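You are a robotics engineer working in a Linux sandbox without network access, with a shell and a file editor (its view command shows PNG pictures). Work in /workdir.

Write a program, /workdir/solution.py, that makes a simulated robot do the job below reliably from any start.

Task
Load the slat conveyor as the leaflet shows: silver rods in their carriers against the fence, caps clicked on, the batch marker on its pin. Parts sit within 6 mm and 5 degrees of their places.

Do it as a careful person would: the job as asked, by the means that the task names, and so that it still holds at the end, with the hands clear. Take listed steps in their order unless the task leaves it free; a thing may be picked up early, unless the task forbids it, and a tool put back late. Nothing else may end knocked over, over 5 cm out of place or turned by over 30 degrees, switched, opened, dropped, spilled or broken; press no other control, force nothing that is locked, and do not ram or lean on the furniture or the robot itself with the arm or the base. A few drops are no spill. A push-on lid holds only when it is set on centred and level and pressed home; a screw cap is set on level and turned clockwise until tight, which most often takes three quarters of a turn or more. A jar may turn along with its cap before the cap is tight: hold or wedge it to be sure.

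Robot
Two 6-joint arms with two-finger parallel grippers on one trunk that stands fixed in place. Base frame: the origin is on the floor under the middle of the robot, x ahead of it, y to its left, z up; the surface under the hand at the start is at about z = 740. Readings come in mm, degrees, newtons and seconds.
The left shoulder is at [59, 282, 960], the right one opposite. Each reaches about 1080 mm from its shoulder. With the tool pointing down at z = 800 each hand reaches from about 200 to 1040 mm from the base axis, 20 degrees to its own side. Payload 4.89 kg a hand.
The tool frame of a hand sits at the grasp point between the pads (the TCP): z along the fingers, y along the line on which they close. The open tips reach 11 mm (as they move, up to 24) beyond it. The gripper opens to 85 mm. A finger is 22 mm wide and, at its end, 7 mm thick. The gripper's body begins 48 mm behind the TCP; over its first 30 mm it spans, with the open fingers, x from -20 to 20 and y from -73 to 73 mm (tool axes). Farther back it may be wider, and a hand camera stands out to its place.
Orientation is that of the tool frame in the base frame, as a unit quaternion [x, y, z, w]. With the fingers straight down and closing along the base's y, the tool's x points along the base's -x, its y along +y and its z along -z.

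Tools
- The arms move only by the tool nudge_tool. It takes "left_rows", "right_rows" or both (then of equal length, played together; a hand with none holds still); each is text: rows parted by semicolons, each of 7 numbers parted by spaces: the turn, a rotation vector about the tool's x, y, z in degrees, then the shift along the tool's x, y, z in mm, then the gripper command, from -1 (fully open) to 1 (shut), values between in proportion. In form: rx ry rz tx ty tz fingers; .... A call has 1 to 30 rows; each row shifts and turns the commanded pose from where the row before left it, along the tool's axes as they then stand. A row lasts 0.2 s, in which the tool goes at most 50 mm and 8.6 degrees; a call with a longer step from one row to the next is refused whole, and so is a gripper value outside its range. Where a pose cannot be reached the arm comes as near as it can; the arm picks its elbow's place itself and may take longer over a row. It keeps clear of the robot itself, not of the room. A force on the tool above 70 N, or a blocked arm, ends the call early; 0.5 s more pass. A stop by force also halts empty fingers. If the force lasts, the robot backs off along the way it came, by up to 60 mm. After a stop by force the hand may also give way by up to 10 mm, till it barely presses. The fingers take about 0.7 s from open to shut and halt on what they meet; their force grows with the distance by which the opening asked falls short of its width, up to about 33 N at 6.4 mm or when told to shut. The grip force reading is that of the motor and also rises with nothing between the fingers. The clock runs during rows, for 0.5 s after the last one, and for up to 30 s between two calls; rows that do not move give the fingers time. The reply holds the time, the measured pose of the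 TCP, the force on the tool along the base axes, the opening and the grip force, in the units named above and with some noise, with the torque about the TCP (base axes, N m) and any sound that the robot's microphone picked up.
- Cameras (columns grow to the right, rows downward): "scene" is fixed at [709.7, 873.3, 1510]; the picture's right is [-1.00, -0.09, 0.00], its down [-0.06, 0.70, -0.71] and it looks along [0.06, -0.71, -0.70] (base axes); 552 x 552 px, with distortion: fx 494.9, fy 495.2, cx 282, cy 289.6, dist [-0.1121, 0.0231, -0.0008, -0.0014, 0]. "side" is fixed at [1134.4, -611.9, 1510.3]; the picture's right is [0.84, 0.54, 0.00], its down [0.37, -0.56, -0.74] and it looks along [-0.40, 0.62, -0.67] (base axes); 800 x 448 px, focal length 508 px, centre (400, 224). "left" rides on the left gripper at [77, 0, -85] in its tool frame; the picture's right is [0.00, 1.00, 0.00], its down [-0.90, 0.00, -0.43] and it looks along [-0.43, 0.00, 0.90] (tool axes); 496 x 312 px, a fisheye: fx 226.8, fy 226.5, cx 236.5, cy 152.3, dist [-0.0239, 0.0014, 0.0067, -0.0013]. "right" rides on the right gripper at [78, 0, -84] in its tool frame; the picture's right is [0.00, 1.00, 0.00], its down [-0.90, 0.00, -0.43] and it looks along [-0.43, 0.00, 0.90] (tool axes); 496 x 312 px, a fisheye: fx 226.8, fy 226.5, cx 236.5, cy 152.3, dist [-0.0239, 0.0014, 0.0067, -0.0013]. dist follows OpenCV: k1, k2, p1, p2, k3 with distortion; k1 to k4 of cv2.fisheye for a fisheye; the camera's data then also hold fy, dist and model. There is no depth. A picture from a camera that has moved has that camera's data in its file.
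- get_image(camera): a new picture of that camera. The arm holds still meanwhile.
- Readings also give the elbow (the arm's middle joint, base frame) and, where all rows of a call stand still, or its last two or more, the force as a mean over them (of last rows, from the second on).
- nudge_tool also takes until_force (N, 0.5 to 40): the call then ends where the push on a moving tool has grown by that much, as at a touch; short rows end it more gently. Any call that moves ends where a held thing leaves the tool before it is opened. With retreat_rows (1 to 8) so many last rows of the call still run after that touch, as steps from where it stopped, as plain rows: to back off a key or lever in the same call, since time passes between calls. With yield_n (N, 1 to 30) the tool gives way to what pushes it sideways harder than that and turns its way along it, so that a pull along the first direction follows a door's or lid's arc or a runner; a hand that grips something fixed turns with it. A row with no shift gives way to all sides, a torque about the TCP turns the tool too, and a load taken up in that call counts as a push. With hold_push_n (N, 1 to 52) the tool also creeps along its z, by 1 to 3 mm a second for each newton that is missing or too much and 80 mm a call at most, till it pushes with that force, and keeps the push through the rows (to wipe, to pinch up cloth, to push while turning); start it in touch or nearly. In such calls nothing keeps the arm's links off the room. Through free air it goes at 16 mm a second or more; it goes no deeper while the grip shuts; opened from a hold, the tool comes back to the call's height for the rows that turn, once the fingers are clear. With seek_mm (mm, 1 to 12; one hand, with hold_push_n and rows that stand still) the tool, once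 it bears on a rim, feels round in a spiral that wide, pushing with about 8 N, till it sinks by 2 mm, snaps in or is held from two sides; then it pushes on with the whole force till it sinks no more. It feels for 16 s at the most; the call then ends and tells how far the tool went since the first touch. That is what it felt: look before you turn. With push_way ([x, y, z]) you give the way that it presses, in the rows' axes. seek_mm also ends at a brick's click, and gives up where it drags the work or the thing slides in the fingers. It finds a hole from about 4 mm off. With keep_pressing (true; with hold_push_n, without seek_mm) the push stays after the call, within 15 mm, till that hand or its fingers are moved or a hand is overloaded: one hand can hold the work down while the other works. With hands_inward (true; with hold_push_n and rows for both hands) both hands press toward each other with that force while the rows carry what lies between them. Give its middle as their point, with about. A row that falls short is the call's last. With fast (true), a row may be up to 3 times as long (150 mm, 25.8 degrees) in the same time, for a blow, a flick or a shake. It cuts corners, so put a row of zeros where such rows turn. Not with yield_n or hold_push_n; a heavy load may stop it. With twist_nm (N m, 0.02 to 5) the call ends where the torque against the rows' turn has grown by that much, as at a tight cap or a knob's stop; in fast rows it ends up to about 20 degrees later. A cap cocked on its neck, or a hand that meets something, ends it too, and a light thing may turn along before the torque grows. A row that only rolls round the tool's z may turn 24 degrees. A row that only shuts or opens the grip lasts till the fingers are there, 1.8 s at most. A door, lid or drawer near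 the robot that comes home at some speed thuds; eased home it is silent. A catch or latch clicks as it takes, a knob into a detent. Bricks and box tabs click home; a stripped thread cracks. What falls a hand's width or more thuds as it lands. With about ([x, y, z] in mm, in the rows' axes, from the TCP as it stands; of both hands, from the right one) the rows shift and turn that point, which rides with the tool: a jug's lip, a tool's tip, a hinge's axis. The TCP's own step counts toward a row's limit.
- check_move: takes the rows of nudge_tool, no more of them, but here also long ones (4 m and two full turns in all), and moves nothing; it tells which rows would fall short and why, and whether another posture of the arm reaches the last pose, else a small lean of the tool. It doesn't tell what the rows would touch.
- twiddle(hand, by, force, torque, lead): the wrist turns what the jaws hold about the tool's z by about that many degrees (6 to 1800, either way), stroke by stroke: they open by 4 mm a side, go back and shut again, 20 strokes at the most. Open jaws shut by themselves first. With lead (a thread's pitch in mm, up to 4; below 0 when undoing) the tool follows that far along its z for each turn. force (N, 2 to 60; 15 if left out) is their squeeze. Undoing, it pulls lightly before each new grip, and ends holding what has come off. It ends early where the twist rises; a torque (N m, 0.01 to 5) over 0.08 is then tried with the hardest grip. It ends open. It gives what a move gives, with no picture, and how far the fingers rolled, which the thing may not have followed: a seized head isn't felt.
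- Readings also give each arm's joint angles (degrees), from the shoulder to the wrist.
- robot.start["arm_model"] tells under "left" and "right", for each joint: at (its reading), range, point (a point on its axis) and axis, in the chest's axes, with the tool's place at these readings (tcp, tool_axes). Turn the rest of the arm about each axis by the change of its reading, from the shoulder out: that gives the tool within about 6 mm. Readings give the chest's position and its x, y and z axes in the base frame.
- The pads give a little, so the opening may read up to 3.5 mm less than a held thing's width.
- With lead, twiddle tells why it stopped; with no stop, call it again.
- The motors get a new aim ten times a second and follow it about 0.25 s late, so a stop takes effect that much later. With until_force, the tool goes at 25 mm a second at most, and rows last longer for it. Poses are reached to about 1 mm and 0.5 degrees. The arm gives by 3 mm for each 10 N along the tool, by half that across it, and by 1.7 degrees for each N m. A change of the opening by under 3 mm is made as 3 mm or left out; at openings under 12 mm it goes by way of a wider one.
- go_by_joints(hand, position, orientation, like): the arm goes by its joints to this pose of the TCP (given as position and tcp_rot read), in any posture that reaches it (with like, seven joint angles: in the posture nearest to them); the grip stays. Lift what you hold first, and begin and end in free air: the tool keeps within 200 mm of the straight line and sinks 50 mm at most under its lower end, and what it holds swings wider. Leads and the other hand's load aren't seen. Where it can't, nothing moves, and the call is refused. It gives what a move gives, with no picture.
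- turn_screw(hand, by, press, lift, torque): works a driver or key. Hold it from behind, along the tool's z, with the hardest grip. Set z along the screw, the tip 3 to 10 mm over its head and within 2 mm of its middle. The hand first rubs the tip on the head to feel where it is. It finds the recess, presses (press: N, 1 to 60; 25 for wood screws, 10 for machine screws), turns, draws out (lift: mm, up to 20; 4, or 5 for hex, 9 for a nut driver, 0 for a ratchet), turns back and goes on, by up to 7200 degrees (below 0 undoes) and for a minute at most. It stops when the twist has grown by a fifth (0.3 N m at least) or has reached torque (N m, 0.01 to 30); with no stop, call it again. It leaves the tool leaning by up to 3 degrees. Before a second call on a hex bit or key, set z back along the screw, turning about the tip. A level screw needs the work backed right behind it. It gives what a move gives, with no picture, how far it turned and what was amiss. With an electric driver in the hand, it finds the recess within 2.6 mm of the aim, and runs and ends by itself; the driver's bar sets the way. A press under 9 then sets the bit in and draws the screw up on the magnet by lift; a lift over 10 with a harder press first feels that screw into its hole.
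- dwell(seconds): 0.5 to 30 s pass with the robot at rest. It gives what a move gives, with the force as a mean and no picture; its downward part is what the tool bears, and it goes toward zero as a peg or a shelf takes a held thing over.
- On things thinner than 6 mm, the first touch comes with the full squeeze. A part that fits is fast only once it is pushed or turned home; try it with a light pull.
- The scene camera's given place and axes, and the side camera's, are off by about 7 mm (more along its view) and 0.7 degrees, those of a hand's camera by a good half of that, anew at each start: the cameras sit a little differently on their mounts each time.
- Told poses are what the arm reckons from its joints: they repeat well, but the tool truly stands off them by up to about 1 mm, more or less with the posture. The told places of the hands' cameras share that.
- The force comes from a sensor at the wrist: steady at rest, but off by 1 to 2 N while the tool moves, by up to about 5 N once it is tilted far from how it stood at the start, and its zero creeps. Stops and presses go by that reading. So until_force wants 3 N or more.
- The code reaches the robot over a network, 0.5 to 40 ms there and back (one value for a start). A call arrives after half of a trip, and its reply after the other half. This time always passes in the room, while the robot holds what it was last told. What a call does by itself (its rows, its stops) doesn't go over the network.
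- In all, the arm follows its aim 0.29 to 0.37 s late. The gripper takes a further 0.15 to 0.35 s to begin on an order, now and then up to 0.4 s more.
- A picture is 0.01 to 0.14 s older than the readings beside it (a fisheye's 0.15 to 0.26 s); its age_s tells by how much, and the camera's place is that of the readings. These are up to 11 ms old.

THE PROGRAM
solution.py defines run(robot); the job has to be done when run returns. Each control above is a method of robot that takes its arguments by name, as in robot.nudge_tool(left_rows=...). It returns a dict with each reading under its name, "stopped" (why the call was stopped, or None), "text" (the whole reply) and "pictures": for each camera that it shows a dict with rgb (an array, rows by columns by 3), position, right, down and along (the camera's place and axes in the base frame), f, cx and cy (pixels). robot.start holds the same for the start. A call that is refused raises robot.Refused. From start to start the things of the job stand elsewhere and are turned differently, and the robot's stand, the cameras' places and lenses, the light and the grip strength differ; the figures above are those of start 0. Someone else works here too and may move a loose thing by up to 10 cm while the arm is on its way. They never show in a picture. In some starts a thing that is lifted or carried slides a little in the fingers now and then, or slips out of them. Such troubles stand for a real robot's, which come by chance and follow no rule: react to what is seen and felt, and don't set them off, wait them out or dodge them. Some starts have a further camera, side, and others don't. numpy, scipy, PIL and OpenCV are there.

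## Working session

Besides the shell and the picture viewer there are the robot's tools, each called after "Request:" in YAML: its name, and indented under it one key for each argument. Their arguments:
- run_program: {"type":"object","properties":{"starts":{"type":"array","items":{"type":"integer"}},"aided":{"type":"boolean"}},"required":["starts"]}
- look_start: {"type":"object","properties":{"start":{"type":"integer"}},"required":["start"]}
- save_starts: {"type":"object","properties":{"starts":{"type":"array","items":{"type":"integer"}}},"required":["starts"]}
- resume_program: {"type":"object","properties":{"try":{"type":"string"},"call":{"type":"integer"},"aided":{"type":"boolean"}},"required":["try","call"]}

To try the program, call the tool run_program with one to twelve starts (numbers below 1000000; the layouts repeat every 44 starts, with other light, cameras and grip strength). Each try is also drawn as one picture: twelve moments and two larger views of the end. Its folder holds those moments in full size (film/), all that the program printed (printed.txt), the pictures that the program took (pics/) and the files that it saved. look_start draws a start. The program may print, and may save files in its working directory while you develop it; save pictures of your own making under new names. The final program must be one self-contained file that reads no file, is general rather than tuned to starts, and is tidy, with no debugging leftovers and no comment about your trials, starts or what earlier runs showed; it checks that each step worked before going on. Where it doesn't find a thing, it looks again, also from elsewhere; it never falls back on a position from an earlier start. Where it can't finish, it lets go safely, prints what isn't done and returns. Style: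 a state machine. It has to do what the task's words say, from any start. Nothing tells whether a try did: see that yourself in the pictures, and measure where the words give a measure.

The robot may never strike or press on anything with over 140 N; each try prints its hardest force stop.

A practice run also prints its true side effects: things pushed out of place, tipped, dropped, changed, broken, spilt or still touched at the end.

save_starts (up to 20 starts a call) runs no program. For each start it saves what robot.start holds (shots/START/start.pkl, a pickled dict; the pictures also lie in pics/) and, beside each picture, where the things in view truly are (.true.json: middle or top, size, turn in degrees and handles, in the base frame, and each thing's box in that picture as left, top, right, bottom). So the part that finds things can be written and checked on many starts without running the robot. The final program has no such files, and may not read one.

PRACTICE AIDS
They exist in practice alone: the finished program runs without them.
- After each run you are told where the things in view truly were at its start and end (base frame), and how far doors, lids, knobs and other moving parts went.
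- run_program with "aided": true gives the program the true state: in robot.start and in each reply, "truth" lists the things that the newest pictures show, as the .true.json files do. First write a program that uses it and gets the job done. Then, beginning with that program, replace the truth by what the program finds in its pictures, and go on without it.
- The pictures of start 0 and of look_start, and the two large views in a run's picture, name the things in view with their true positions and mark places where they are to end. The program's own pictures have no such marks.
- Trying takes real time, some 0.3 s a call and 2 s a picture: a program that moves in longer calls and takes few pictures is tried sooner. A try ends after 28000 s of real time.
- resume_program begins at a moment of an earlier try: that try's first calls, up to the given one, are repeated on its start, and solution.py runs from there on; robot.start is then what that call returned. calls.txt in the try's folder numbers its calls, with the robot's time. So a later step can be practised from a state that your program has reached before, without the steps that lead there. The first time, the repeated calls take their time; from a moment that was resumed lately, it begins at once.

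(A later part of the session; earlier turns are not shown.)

Request:
run_program:
  starts: [464,465,466,467,468,469,470,471,472,473,474,475]

```text
start 464: the program ran to its end; ended at 833 s after 457 calls; force stops 0; side effects: none; picture: runs/033_start464/film.png
truly, at the start (base frame, mm): medium silver rod middle [775.0, -241.0, 752.0], turned -85.0 degrees; thin silver rod middle [809.0, 553.0, 750.0], turned -77.0 degrees; thick silver rod middle [753.0, 415.0, 756.0], turned 93.0 degrees; thin silver rod middle [760.0, -169.0, 750.0], turned 94.0 degrees; medium silver rod middle [781.0, 486.0, 752.0], turned -88.0 degrees; thick silver rod middle [840.0, -315.0, 756.0], turned 76.0 degrees; thin silver rod middle [779.0, 260.0, 750.0], turned -58.0 degrees; batch marker middle [1049.0, 488.0, 771.0], turned 145.0 degrees; blue rod cap middle [744.0, 164.0, 749.0], turned 64.0 degrees; red rod cap middle [767.0, -48.0, 749.0], turned -34.0 degrees; yellow rod cap middle [817.0, -106.0, 749.0], turned 125.0 degrees; red rod cap middle [697.0, 359.0, 749.0], turned 56.0 degrees; blue rod cap middle [749.0, 67.0, 749.0], turned -139.0 degrees; yellow rod cap middle [845.0, 112.0, 749.0], turned 160.0 degrees; red rod cap middle [696.0, 31.0, 749.0], turned 21.0 degrees
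truly, at the end (base frame, mm): medium silver rod middle [926.0, 13.0, 843.0], turned -90.0 degrees; thin silver rod middle [926.0, 187.0, 841.0], turned -90.0 degrees; thick silver rod middle [926.0, 129.0, 847.0], turned -90.0 degrees; thin silver rod middle [926.0, -103.0, 841.0], turned -90.0 degrees; medium silver rod middle [926.0, 244.0, 843.0], turned -90.0 degrees; thick silver rod middle [926.0, -45.0, 847.0], turned -90.0 degrees; thin silver rod middle [926.0, 71.0, 841.0], turned -90.0 degrees; batch marker middle [958.0, 303.0, 846.0], turned 146.0 degrees; blue rod cap middle [843.0, 244.0, 843.0], turned 90.0 degrees; red rod cap middle [843.0, -103.0, 841.0], turned 90.0 degrees; yellow rod cap middle [843.0, -45.0, 847.0], turned 90.0 degrees; red rod cap middle [843.0, 187.0, 841.0], turned 90.0 degrees; blue rod cap middle [843.0, 12.0, 843.0], turned -90.0 degrees; yellow rod cap middle [843.0, 129.0, 847.0], turned -90.0 degrees; red rod cap middle [843.0, 71.0, 841.0], turned 90.0 degrees
grasp: the yellow cap is no longer where it was

start 465: the program ran to its end; ended at 809 s after 435 calls; force stops 0; side effects: none; picture: runs/033_start465/film.png
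truly, at the start (base frame, mm): medium silver rod middle [746.0, -231.0, 752.0], turned -88.0 degrees; thin silver rod middle [862.0, 556.0, 750.0], turned -79.0 degrees; thick silver rod middle [816.0, 403.0, 756.0], turned 92.0 degrees; thin silver rod middle [774.0, -113.0, 750.0], turned 94.0 degrees; medium silver rod middle [749.0, 473.0, 752.0], turned -82.0 degrees; thick silver rod middle [817.0, -316.0, 756.0], turned 75.0 degrees; thin silver rod middle [752.0, 347.0, 750.0], turned -92.0 degrees; batch marker middle [1041.0, 378.0, 771.0], turned -66.0 degrees; blue rod cap middle [686.0, 194.0, 749.0], turned -67.0 degrees; red rod cap middle [830.0, 16.0, 749.0], turned 10.0 degrees; yellow rod cap middle [729.0, -42.0, 749.0], turned 123.0 degrees; red rod cap middle [696.0, 252.0, 749.0], turned 6.0 degrees; blue rod cap middle [661.0, -10.0, 749.0], turned -90.0 degrees; yellow rod cap middle [828.0, 276.0, 749.0], turned -102.0 degrees; red rod cap middle [784.0, 215.0, 749.0], turned -124.0 degrees
truly, at the end (base frame, mm): medium silver rod middle [926.0, 13.0, 843.0], turned -90.0 degrees; thin silver rod middle [926.0, 187.0, 841.0], turned -90.0 degrees; thick silver rod middle [926.0, 128.0, 847.0], turned -90.0 degrees; thin silver rod middle [926.0, -103.0, 841.0], turned -90.0 degrees; medium silver rod middle [926.0, 245.0, 843.0], turned -90.0 degrees; thick silver rod middle [926.0, -45.0, 847.0], turned -90.0 degrees; thin silver rod middle [926.0, 70.0, 841.0], turned -90.0 degrees; batch marker middle [958.0, 303.0, 846.0], turned -81.0 degrees; blue rod cap middle [843.0, 245.0, 843.0], turned -90.0 degrees; red rod cap middle [843.0, -104.0, 841.0], turned 90.0 degrees; yellow rod cap middle [843.0, -45.0, 847.0], turned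 90.0 degrees; red rod cap middle [843.0, 186.0, 841.0], turned 90.0 degrees; blue rod cap middle [843.0, 13.0, 843.0], turned -90.0 degrees; yellow rod cap middle [843.0, 128.0, 847.0], turned 90.0 degrees; red rod cap middle [843.0, 70.0, 841.0], turned 90.0 degrees

start 466: the program ran to its end; ended at 754 s after 418 calls; force stops 0; side effects: none; picture: runs/033_start466/film.png
truly, at the start (base frame, mm): medium silver rod middle [756.0, -341.0, 752.0], turned -87.0 degrees; thin silver rod middle [780.0, 501.0, 750.0], turned -109.0 degrees; thick silver rod middle [746.0, 318.0, 756.0], turned 93.0 degrees; thin silver rod middle [739.0, -290.0, 750.0], turned 92.0 degrees; medium silver rod middle [713.0, 375.0, 752.0], turned -94.0 degrees; thick silver rod middle [783.0, -466.0, 756.0], turned 121.0 degrees; thin silver rod middle [707.0, 244.0, 750.0], turned -93.0 degrees; batch marker middle [1013.0, 351.0, 771.0], turned -176.0 degrees; blue rod cap middle [670.0, 157.0, 749.0], turned 121.0 degrees; red rod cap middle [756.0, 47.0, 749.0], turned -88.0 degrees; yellow rod cap middle [767.0, -130.0, 749.0], turned -159.0 degrees; red rod cap middle [610.0, 192.0, 749.0], turned -118.0 degrees; blue rod cap middle [650.0, -148.0, 749.0], turned -157.0 degrees; yellow rod cap middle [695.0, -14.0, 749.0], turned -3.0 degrees; red rod cap middle [649.0, -4.0, 749.0], turned -10.0 degrees
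truly, at the end (base frame, mm): medium silver rod middle [876.0, -87.0, 843.0], turned -90.0 degrees; thin silver rod middle [876.0, 87.0, 841.0], turned -89.0 degrees; thick silver rod middle [876.0, 29.0, 847.0], turned -90.0 degrees; thin silver rod middle [876.0, -203.0, 841.0], turned -90.0 degrees; medium silver rod middle [876.0, 145.0, 843.0], turned -90.0 degrees; thick silver rod middle [876.0, -145.0, 847.0], turned -90.0 degrees; thin silver rod middle [876.0, -29.0, 841.0], turned -90.0 degrees; batch marker middle [908.0, 203.0, 846.0], turned -175.0 degrees; blue rod cap middle [793.0, 144.0, 843.0], turned 90.0 degrees; red rod cap middle [793.0, -203.0, 841.0], turned 90.0 degrees; yellow rod cap middle [793.0, -145.0, 847.0], turned -90.0 degrees; red rod cap middle [793.0, 86.0, 841.0], turned -89.0 degrees; blue rod cap middle [793.0, -87.0, 843.0], turned -90.0 degrees; yellow rod cap middle [793.0, 28.0, 847.0], turned 90.0 degrees; red rod cap middle [793.0, -29.0, 841.0], turned -90.0 degrees

start 467: the program ran to its end; ended at 753 s after 437 calls; force stops 0; side effects: none; picture: runs/033_start467/film.png
truly, at the start (base frame, mm): medium silver rod middle [662.0, -270.0, 752.0], turned -88.0 degrees; thin silver rod middle [787.0, 554.0, 750.0], turned -75.0 degrees; thick silver rod middle [675.0, 359.0, 756.0], turned 86.0 degrees; thin silver rod middle [675.0, -230.0, 750.0], turned 90.0 degrees; medium silver rod middle [660.0, 440.0, 752.0], turned -91.0 degrees; thick silver rod middle [726.0, -342.0, 756.0], turned 87.0 degrees; thin silver rod middle [683.0, 298.0, 750.0], turned -88.0 degrees; batch marker middle [850.0, 398.0, 771.0], turned 4.0 degrees; blue rod cap middle [689.0, 159.0, 749.0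], turned -82.0 degrees; red rod cap middle [730.0, 88.0, 749.0], turned -81.0 degrees; yellow rod cap middle [584.0, -165.0, 749.0], turned 77.0 degrees; red rod cap middle [584.0, 161.0, 749.0], turned -12.0 degrees; blue rod cap middle [588.0, -51.0, 749.0], turned 0.0 degrees; yellow rod cap middle [641.0, 88.0, 749.0], turned 117.0 degrees; red rod cap middle [639.0, -51.0, 749.0], turned 149.0 degrees
truly, at the end (base frame, mm): medium silver rod middle [826.0, -37.0, 843.0], turned -90.0 degrees; thin silver rod middle [826.0, 137.0, 841.0], turned -90.0 degrees; thick silver rod middle [826.0, 79.0, 847.0], turned -90.0 degrees; thin silver rod middle [826.0, -153.0, 841.0], turned -90.0 degrees; medium silver rod middle [826.0, 195.0, 843.0], turned -90.0 degrees; thick silver rod middle [826.0, -94.0, 847.0], turned -90.0 degrees; thin silver rod middle [826.0, 21.0, 841.0], turned -90.0 degrees; batch marker middle [858.0, 253.0, 846.0], turned 4.0 degrees; blue rod cap middle [743.0, 194.0, 843.0], turned 90.0 degrees; red rod cap middle [743.0, 136.0, 841.0], turned -90.0 degrees; yellow rod cap middle [743.0, -94.0, 847.0], turned 90.0 degrees; red rod cap middle [743.0, 20.0, 841.0], turned -90.0 degrees; blue rod cap middle [743.0, -36.0, 843.0], turned 91.0 degrees; yellow rod cap middle [743.0, 79.0, 847.0], turned 90.0 degrees; red rod cap middle [743.0, -153.0, 841.0], turned 90.0 degrees

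start 468: the program ran to its end; ended at 813 s after 446 calls; force stops 0; side effects: none; picture: runs/033_start468/film.png
truly, at the start (base frame, mm): medium silver rod middle [696.0, -205.0, 752.0], turned -110.0 degrees; thin silver rod middle [658.0, 599.0, 750.0], turned -71.0 degrees; thick silver rod middle [765.0, 469.0, 756.0], turned 92.0 degrees; thin silver rod middle [675.0, -130.0, 750.0], turned 90.0 degrees; medium silver rod middle [700.0, 521.0, 752.0], turned -93.0 degrees; thick silver rod middle [713.0, -313.0, 756.0], turned 89.0 degrees; thin silver rod middle [681.0, 384.0, 750.0], turned -88.0 degrees; batch marker middle [958.0, 481.0, 771.0], turned -121.0 degrees; blue rod cap middle [632.0, 310.0, 749.0], turned -74.0 degrees; red rod cap middle [686.0, 86.0, 749.0], turned -108.0 degrees; yellow rod cap middle [704.0, 22.0, 749.0], turned 72.0 degrees; red rod cap middle [613.0, 251.0, 749.0], turned 12.0 degrees; blue rod cap middle [673.0, -81.0, 749.0], turned 75.0 degrees; yellow rod cap middle [645.0, 188.0, 749.0], turned 14.0 degrees; red rod cap middle [612.0, 59.0, 749.0], turned 144.0 degrees
truly, at the end (base frame, mm): medium silver rod middle [826.0, 63.0, 843.0], turned -90.0 degrees; thin silver rod middle [826.0, 236.0, 841.0], turned -90.0 degrees; thick silver rod middle [826.0, 178.0, 847.0], turned -90.0 degrees; thin silver rod middle [826.0, -53.0, 841.0], turned -90.0 degrees; medium silver rod middle [826.0, 295.0, 843.0], turned -90.0 degrees; thick silver rod middle [826.0, 5.0, 847.0], turned -90.0 degrees; thin silver rod middle [826.0, 121.0, 841.0], turned -90.0 degrees; batch marker middle [858.0, 353.0, 846.0], turned -121.0 degrees; blue rod cap middle [743.0, 295.0, 843.0],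 turned -90.0 degrees; red rod cap middle [743.0, -54.0, 841.0], turned 90.0 degrees; yellow rod cap middle [743.0, 5.0, 847.0], turned -90.0 degrees; red rod cap middle [743.0, 236.0, 841.0], turned 90.0 degrees; blue rod cap middle [743.0, 64.0, 843.0], turned 90.0 degrees; yellow rod cap middle [743.0, 178.0, 847.0], turned -90.0 degrees; red rod cap middle [743.0, 120.0, 841.0], turned 90.0 degrees
grasp: the red cap is no longer where it was

start 469: the program ran to its end; ended at 811 s after 441 calls; force stops 0; side effects: none; picture: runs/033_start469/film.png
truly, at the start (base frame, mm): medium silver rod middle [758.0, -281.0, 752.0], turned -98.0 degrees; thin silver rod middle [748.0, 489.0, 750.0], turned -93.0 degrees; thick silver rod middle [833.0, 354.0, 756.0], turned 95.0 degrees; thin silver rod middle [758.0, -207.0, 750.0], turned 80.0 degrees; medium silver rod middle [820.0, 419.0, 752.0], turned -84.0 degrees; thick silver rod middle [851.0, -359.0, 756.0], turned 97.0 degrees; thin silver rod middle [775.0, 300.0, 750.0], turned -90.0 degrees; batch marker middle [991.0, 360.0, 771.0], turned -14.0 degrees; blue rod cap middle [678.0, 170.0, 749.0], turned -100.0 degrees; red rod cap middle [714.0, -110.0, 749.0], turned -73.0 degrees; yellow rod cap middle [773.0, -141.0, 749.0], turned -35.0 degrees; red rod cap middle [774.0, 252.0, 749.0], turned -107.0 degrees; blue rod cap middle [740.0, -56.0, 749.0], turned -37.0 degrees; yellow rod cap middle [810.0, 170.0, 749.0], turned 164.0 degrees; red rod cap middle [821.0, -37.0, 749.0], turned -109.0 degrees
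truly, at the end (base frame, mm): medium silver rod middle [926.0, -37.0, 843.0], turned -90.0 degrees; thin silver rod middle [926.0, 137.0, 841.0], turned -90.0 degrees; thick silver rod middle [926.0, 79.0, 847.0], turned -90.0 degrees; thin silver rod middle [926.0, -153.0, 841.0], turned -90.0 degrees; medium silver rod middle [926.0, 195.0, 843.0], turned -90.0 degrees; thick silver rod middle [926.0, -95.0, 847.0], turned -90.0 degrees; thin silver rod middle [926.0, 21.0, 841.0], turned -90.0 degrees; batch marker middle [958.0, 253.0, 846.0], turned 32.0 degrees; blue rod cap middle [843.0, 194.0, 843.0], turned -90.0 degrees; red rod cap middle [843.0, 21.0, 841.0], turned -90.0 degrees; yellow rod cap middle [843.0, -94.0, 847.0], turned 90.0 degrees; red rod cap middle [843.0, 136.0, 841.0], turned -89.0 degrees; blue rod cap middle [843.0, -36.0, 843.0], turned -90.0 degrees; yellow rod cap middle [843.0, 78.0, 847.0], turned -90.0 degrees; red rod cap middle [843.0, -153.0, 841.0], turned 90.0 degrees
grasp: the red cap is no longer where it was

start 470: the program ran to its end; ended at 850 s after 469 calls; force stops 0; side effects: none; picture: runs/033_start470/film.png
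truly, at the start (base frame, mm): medium silver rod middle [753.0, -364.0, 752.0], turned -101.0 degrees; thin silver rod middle [700.0, 481.0, 750.0], turned -85.0 degrees; thick silver rod middle [667.0, 308.0, 756.0], turned 95.0 degrees; thin silver rod middle [684.0, -216.0, 750.0], turned 82.0 degrees; medium silver rod middle [691.0, 377.0, 752.0], turned -96.0 degrees; thick silver rod middle [739.0, -482.0, 756.0], turned 86.0 degrees; thin silver rod middle [673.0, 250.0, 750.0], turned -86.0 degrees; batch marker middle [955.0, 360.0, 771.0], turned 78.0 degrees; blue rod cap middle [704.0, 73.0, 749.0], turned 29.0 degrees; red rod cap middle [580.0, -75.0, 749.0], turned 99.0 degrees; yellow rod cap middle [704.0, -23.0, 749.0], turned 108.0 degrees; red rod cap middle [609.0, 157.0, 749.0], turned 127.0 degrees; blue rod cap middle [708.0, -125.0, 749.0], turned -32.0 degrees; yellow rod cap middle [701.0, 143.0, 749.0], turned 137.0 degrees; red rod cap middle [617.0, -7.0, 749.0], turned -10.0 degrees
truly, at the end (base frame, mm): medium silver rod middle [826.0, -87.0, 843.0], turned -90.0 degrees; thin silver rod middle [826.0, 87.0, 841.0], turned -90.0 degrees; thick silver rod middle [826.0, 29.0, 847.0], turned -90.0 degrees; thin silver rod middle [826.0, -203.0, 841.0], turned -90.0 degrees; medium silver rod middle [826.0, 145.0, 843.0], turned -90.0 degrees; thick silver rod middle [826.0, -145.0, 847.0], turned -90.0 degrees; thin silver rod middle [826.0, -28.0, 841.0], turned -90.0 degrees; batch marker middle [858.0, 203.0, 846.0], turned 78.0 degrees; blue rod cap middle [743.0, 146.0, 843.0], turned -90.0 degrees; red rod cap middle [743.0, -203.0, 841.0], turned 90.0 degrees; yellow rod cap middle [743.0, -145.0, 847.0], turned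 -90.0 degrees; red rod cap middle [743.0, 86.0, 841.0], turned 90.0 degrees; blue rod cap middle [743.0, -87.0, 843.0], turned 90.0 degrees; yellow rod cap middle [743.0, 29.0, 847.0], turned -90.0 degrees; red rod cap middle [743.0, -28.0, 841.0], turned -90.0 degrees
grasp: the yellow cap is no longer where it was

start 471: the program ran to its end; ended at 822 s after 455 calls; force stops 0; side effects: none; picture: runs/033_start471/film.png
truly, at the start (base frame, mm): medium silver rod middle [707.0, -235.0, 752.0], turned -88.0 degrees; thin silver rod middle [725.0, 557.0, 750.0], turned -112.0 degrees; thick silver rod middle [680.0, 406.0, 756.0], turned 95.0 degrees; thin silver rod middle [710.0, -162.0, 750.0], turned 112.0 degrees; medium silver rod middle [678.0, 471.0, 752.0], turned -96.0 degrees; thick silver rod middle [779.0, -338.0, 756.0], turned 58.0 degrees; thin silver rod middle [675.0, 350.0, 750.0], turned -90.0 degrees; batch marker middle [932.0, 462.0, 771.0], turned 52.0 degrees; blue rod cap middle [755.0, 165.0, 749.0], turned -96.0 degrees; red rod cap middle [594.0, 44.0, 749.0], turned -62.0 degrees; yellow rod cap middle [765.0, 14.0, 749.0], turned 81.0 degrees; red rod cap middle [631.0, 301.0, 749.0], turned 42.0 degrees; blue rod cap middle [621.0, -77.0, 749.0], turned -12.0 degrees; yellow rod cap middle [655.0, 243.0, 749.0], turned 86.0 degrees; red rod cap middle [631.0, 122.0, 749.0], turned -33.0 degrees
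truly, at the end (base frame, mm): medium silver rod middle [826.0, 13.0, 843.0], turned -90.0 degrees; thin silver rod middle [826.0, 187.0, 841.0], turned -89.0 degrees; thick silver rod middle [826.0, 129.0, 847.0], turned -90.0 degrees; thin silver rod middle [826.0, -103.0, 841.0], turned -90.0 degrees; medium silver rod middle [826.0, 245.0, 843.0], turned -90.0 degrees; thick silver rod middle [826.0, -45.0, 847.0], turned -90.0 degrees; thin silver rod middle [826.0, 71.0, 841.0], turned -90.0 degrees; batch marker middle [858.0, 303.0, 846.0], turned 53.0 degrees; blue rod cap middle [743.0, 245.0, 843.0], turned 90.0 degrees; red rod cap middle [743.0, -103.0, 841.0], turned -90.0 degrees; yellow rod cap middle [743.0, -45.0, 847.0], turned 90.0 degrees; red rod cap middle [743.0, 186.0, 841.0], turned 91.0 degrees; blue rod cap middle [743.0, 13.0, 843.0], turned -90.0 degrees; yellow rod cap middle [743.0, 129.0, 847.0], turned 90.0 degrees; red rod cap middle [743.0, 71.0, 841.0], turned -90.0 degrees

start 472: the program ran to its end; ended at 983 s after 535 calls; force stops 0; side effects: none; picture: runs/033_start472/film.png
truly, at the start (base frame, mm): medium silver rod middle [702.0, -259.0, 752.0], turned -93.0 degrees; thin silver rod middle [784.0, 587.0, 750.0], turned -94.0 degrees; thick silver rod middle [733.0, 413.0, 756.0], turned 93.0 degrees; thin silver rod middle [717.0, -90.0, 750.0], turned 87.0 degrees; medium silver rod middle [667.0, 476.0, 752.0], turned -95.0 degrees; thick silver rod middle [658.0, -336.0, 756.0], turned 74.0 degrees; thin silver rod middle [699.0, 342.0, 750.0], turned -84.0 degrees; batch marker middle [891.0, 403.0, 771.0], turned -153.0 degrees; blue rod cap middle [663.0, 260.0, 749.0],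 turned 105.0 degrees; red rod cap middle [702.0, -4.0, 749.0], turned -12.0 degrees; yellow rod cap middle [699.0, -149.0, 749.0], turned 3.0 degrees; red rod cap middle [605.0, 236.0, 749.0], turned 102.0 degrees; blue rod cap middle [728.0, 55.0, 749.0], turned 42.0 degrees; yellow rod cap middle [684.0, 197.0, 749.0], turned -137.0 degrees; red rod cap middle [559.0, 9.0, 749.0], turned 170.0 degrees
truly, at the end (base frame, mm): medium silver rod middle [826.0, 13.0, 843.0], turned -90.0 degrees; thin silver rod middle [826.0, 186.0, 841.0], turned -90.0 degrees; thick silver rod middle [826.0, 129.0, 847.0], turned -90.0 degrees; thin silver rod middle [826.0, -103.0, 841.0], turned -90.0 degrees; medium silver rod middle [826.0, 246.0, 843.0], turned -90.0 degrees; thick silver rod middle [826.0, -45.0, 847.0], turned -90.0 degrees; thin silver rod middle [826.0, 71.0, 841.0], turned -90.0 degrees; batch marker middle [858.0, 303.0, 846.0], turned -93.0 degrees; blue rod cap middle [743.0, 246.0, 843.0], turned 90.0 degrees; red rod cap middle [743.0, -103.0, 841.0], turned -90.0 degrees; yellow rod cap middle [743.0, -45.0, 847.0], turned 90.0 degrees; red rod cap middle [743.0, 186.0, 841.0], turned 90.0 degrees; blue rod cap middle [743.0, 13.0, 843.0], turned -90.0 degrees; yellow rod cap middle [743.0, 128.0, 847.0], turned -90.0 degrees; red rod cap middle [743.0, 71.0, 841.0], turned 90.0 degrees
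grasp: the 20 mm rod is no longer where it was
grasp: the 20 mm rod is no longer where it was
grasp: the yellow cap is no longer where it was

start 473: the program ran to its end; ended at 808 s after 430 calls; force stops 0; side effects: none; picture: runs/033_start473/film.png
truly, at the start (base frame, mm): medium silver rod middle [746.0, -255.0, 752.0], turned -100.0 degrees; thin silver rod middle [726.0, 599.0, 750.0], turned -106.0 degrees; thick silver rod middle [713.0, 416.0, 756.0], turned 94.0 degrees; thin silver rod middle [715.0, -191.0, 750.0], turned 90.0 degrees; medium silver rod middle [732.0, 472.0, 752.0], turned -91.0 degrees; thick silver rod middle [712.0, -338.0, 756.0], turned 75.0 degrees; thin silver rod middle [691.0, 319.0, 750.0], turned -90.0 degrees; batch marker middle [938.0, 341.0, 771.0], turned 8.0 degrees; blue rod cap middle [561.0, 325.0, 749.0], turned 86.0 degrees; red rod cap middle [586.0, 42.0, 749.0], turned -77.0 degrees; yellow rod cap middle [714.0, 12.0, 749.0], turned -80.0 degrees; red rod cap middle [691.0, 270.0, 749.0], turned 59.0 degrees; blue rod cap middle [637.0, -23.0, 749.0], turned -162.0 degrees; yellow rod cap middle [645.0, 147.0, 749.0], turned -97.0 degrees; red rod cap middle [597.0, 98.0, 749.0], turned -180.0 degrees
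truly, at the end (base frame, mm): medium silver rod middle [826.0, 13.0, 843.0], turned -90.0 degrees; thin silver rod middle [826.0, 186.0, 841.0], turned -90.0 degrees; thick silver rod middle [826.0, 129.0, 847.0], turned -90.0 degrees; thin silver rod middle [826.0, -103.0, 841.0], turned -90.0 degrees; medium silver rod middle [826.0, 245.0, 843.0], turned -90.0 degrees; thick silver rod middle [826.0, -44.0, 847.0], turned -90.0 degrees; thin silver rod middle [826.0, 70.0, 841.0], turned -90.0 degrees; batch marker middle [858.0, 303.0, 846.0], turned -7.0 degrees; blue rod cap middle [743.0, 245.0, 843.0], turned 90.0 degrees; red rod cap middle [743.0, -104.0, 841.0], turned -90.0 degrees; yellow rod cap middle [743.0, -44.0, 847.0], turned 90.0 degrees; red rod cap middle [743.0, 186.0, 841.0], turned -90.0 degrees; blue rod cap middle [743.0, 14.0, 843.0], turned -90.0 degrees; yellow rod cap middle [743.0, 129.0, 847.0], turned -90.0 degrees; red rod cap middle [743.0, 70.0, 841.0], turned -89.0 degrees

start 474: the program ran to its end; ended at 728 s after 410 calls; force stops 0; side effects: none; picture: runs/033_start474/film.png
truly, at the start (base frame, mm): medium silver rod middle [828.0, -246.0, 752.0], turned -99.0 degrees; thin silver rod middle [799.0, 585.0, 750.0], turned -61.0 degrees; thick silver rod middle [746.0, 393.0, 756.0], turned 90.0 degrees; thin silver rod middle [780.0, -178.0, 750.0], turned 82.0 degrees; medium silver rod middle [786.0, 459.0, 752.0], turned -93.0 degrees; thick silver rod middle [764.0, -345.0, 756.0], turned 81.0 degrees; thin silver rod middle [719.0, 332.0, 750.0], turned -98.0 degrees; batch marker middle [920.0, 422.0, 771.0], turned -145.0 degrees; blue rod cap middle [660.0, 196.0, 749.0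], turned -4.0 degrees; red rod cap middle [673.0, 27.0, 749.0], turned 160.0 degrees; yellow rod cap middle [706.0, -48.0, 749.0], turned 65.0 degrees; red rod cap middle [688.0, 120.0, 749.0], turned -169.0 degrees; blue rod cap middle [656.0, -142.0, 749.0], turned -117.0 degrees; yellow rod cap middle [767.0, 163.0, 749.0], turned -12.0 degrees; red rod cap middle [710.0, 207.0, 749.0], turned 168.0 degrees
truly, at the end (base frame, mm): medium silver rod middle [876.0, 13.0, 843.0], turned -90.0 degrees; thin silver rod middle [876.0, 187.0, 841.0], turned -90.0 degrees; thick silver rod middle [876.0, 129.0, 847.0], turned -90.0 degrees; thin silver rod middle [876.0, -103.0, 841.0], turned -90.0 degrees; medium silver rod middle [876.0, 245.0, 843.0], turned -90.0 degrees; thick silver rod middle [876.0, -45.0, 847.0], turned -90.0 degrees; thin silver rod middle [876.0, 71.0, 841.0], turned -90.0 degrees; batch marker middle [908.0, 303.0, 846.0], turned -129.0 degrees; blue rod cap middle [793.0, 245.0, 843.0], turned -90.0 degrees; red rod cap middle [793.0, -103.0, 841.0], turned 90.0 degrees; yellow rod cap middle [793.0, -45.0, 847.0], turned 90.0 degrees; red rod cap middle [793.0, 70.0, 841.0], turned -90.0 degrees; blue rod cap middle [793.0, 13.0, 843.0], turned -90.0 degrees; yellow rod cap middle [793.0, 128.0, 847.0], turned 90.0 degrees; red rod cap middle [793.0, 186.0, 841.0], turned -89.0 degrees

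start 475: the program ran to its end; ended at 742 s after 412 calls; force stops 0; side effects: none; picture: runs/033_start475/film.png
truly, at the start (base frame, mm): medium silver rod middle [764.0, -245.0, 752.0], turned -101.0 degrees; thin silver rod middle [660.0, 538.0, 750.0], turned -89.0 degrees; thick silver rod middle [662.0, 413.0, 756.0], turned 88.0 degrees; thin silver rod middle [698.0, -105.0, 750.0], turned 96.0 degrees; medium silver rod middle [680.0, 476.0, 752.0], turned -90.0 degrees; thick silver rod middle [742.0, -376.0, 756.0], turned 93.0 degrees; thin silver rod middle [666.0, 326.0, 750.0], turned -81.0 degrees; batch marker middle [917.0, 448.0, 771.0], turned 123.0 degrees; blue rod cap middle [567.0, 135.0, 749.0], turned 61.0 degrees; red rod cap middle [574.0, -50.0, 749.0], turned 63.0 degrees; yellow rod cap middle [655.0, 54.0, 749.0], turned -96.0 degrees; red rod cap middle [614.0, 138.0, 749.0], turned -75.0 degrees; blue rod cap middle [716.0, -14.0, 749.0], turned 13.0 degrees; yellow rod cap middle [630.0, 217.0, 749.0], turned -9.0 degrees; red rod cap middle [670.0, 136.0, 749.0], turned -100.0 degrees
truly, at the end (base frame, mm): medium silver rod middle [826.0, 13.0, 843.0], turned -90.0 degrees; thin silver rod middle [826.0, 187.0, 841.0], turned -90.0 degrees; thick silver rod middle [826.0, 129.0, 847.0], turned -90.0 degrees; thin silver rod middle [826.0, -103.0, 841.0], turned -90.0 degrees; medium silver rod middle [826.0, 245.0, 843.0], turned -90.0 degrees; thick silver rod middle [826.0, -46.0, 847.0], turned -90.0 degrees; thin silver rod middle [826.0, 71.0, 841.0], turned -90.0 degrees; batch marker middle [858.0, 302.0, 846.0], turned 123.0 degrees; blue rod cap middle [743.0, 245.0, 843.0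], turned 90.0 degrees; red rod cap middle [743.0, -103.0, 841.0], turned 90.0 degrees; yellow rod cap middle [743.0, -46.0, 847.0], turned -90.0 degrees; red rod cap middle [743.0, 187.0, 841.0], turned -90.0 degrees; blue rod cap middle [743.0, 13.0, 843.0], turned -90.0 degrees; yellow rod cap middle [743.0, 128.0, 847.0], turned -90.0 degrees; red rod cap middle [743.0, 71.0, 841.0], turned 90.0 degrees
```

```bash
cd /workdir; md5sum solution.py w/final_v3.py; wc -l solution.py; grep -n -i -E "debug|DEV|truth|open\(|start [0-9]|trial" solution.py | head -20
```

```text
1e8565bad8fba774fe5f00c10c7b4f8d  solution.py
1e8565bad8fba774fe5f00c10c7b4f8d  w/final_v3.py
1917 solution.py
```

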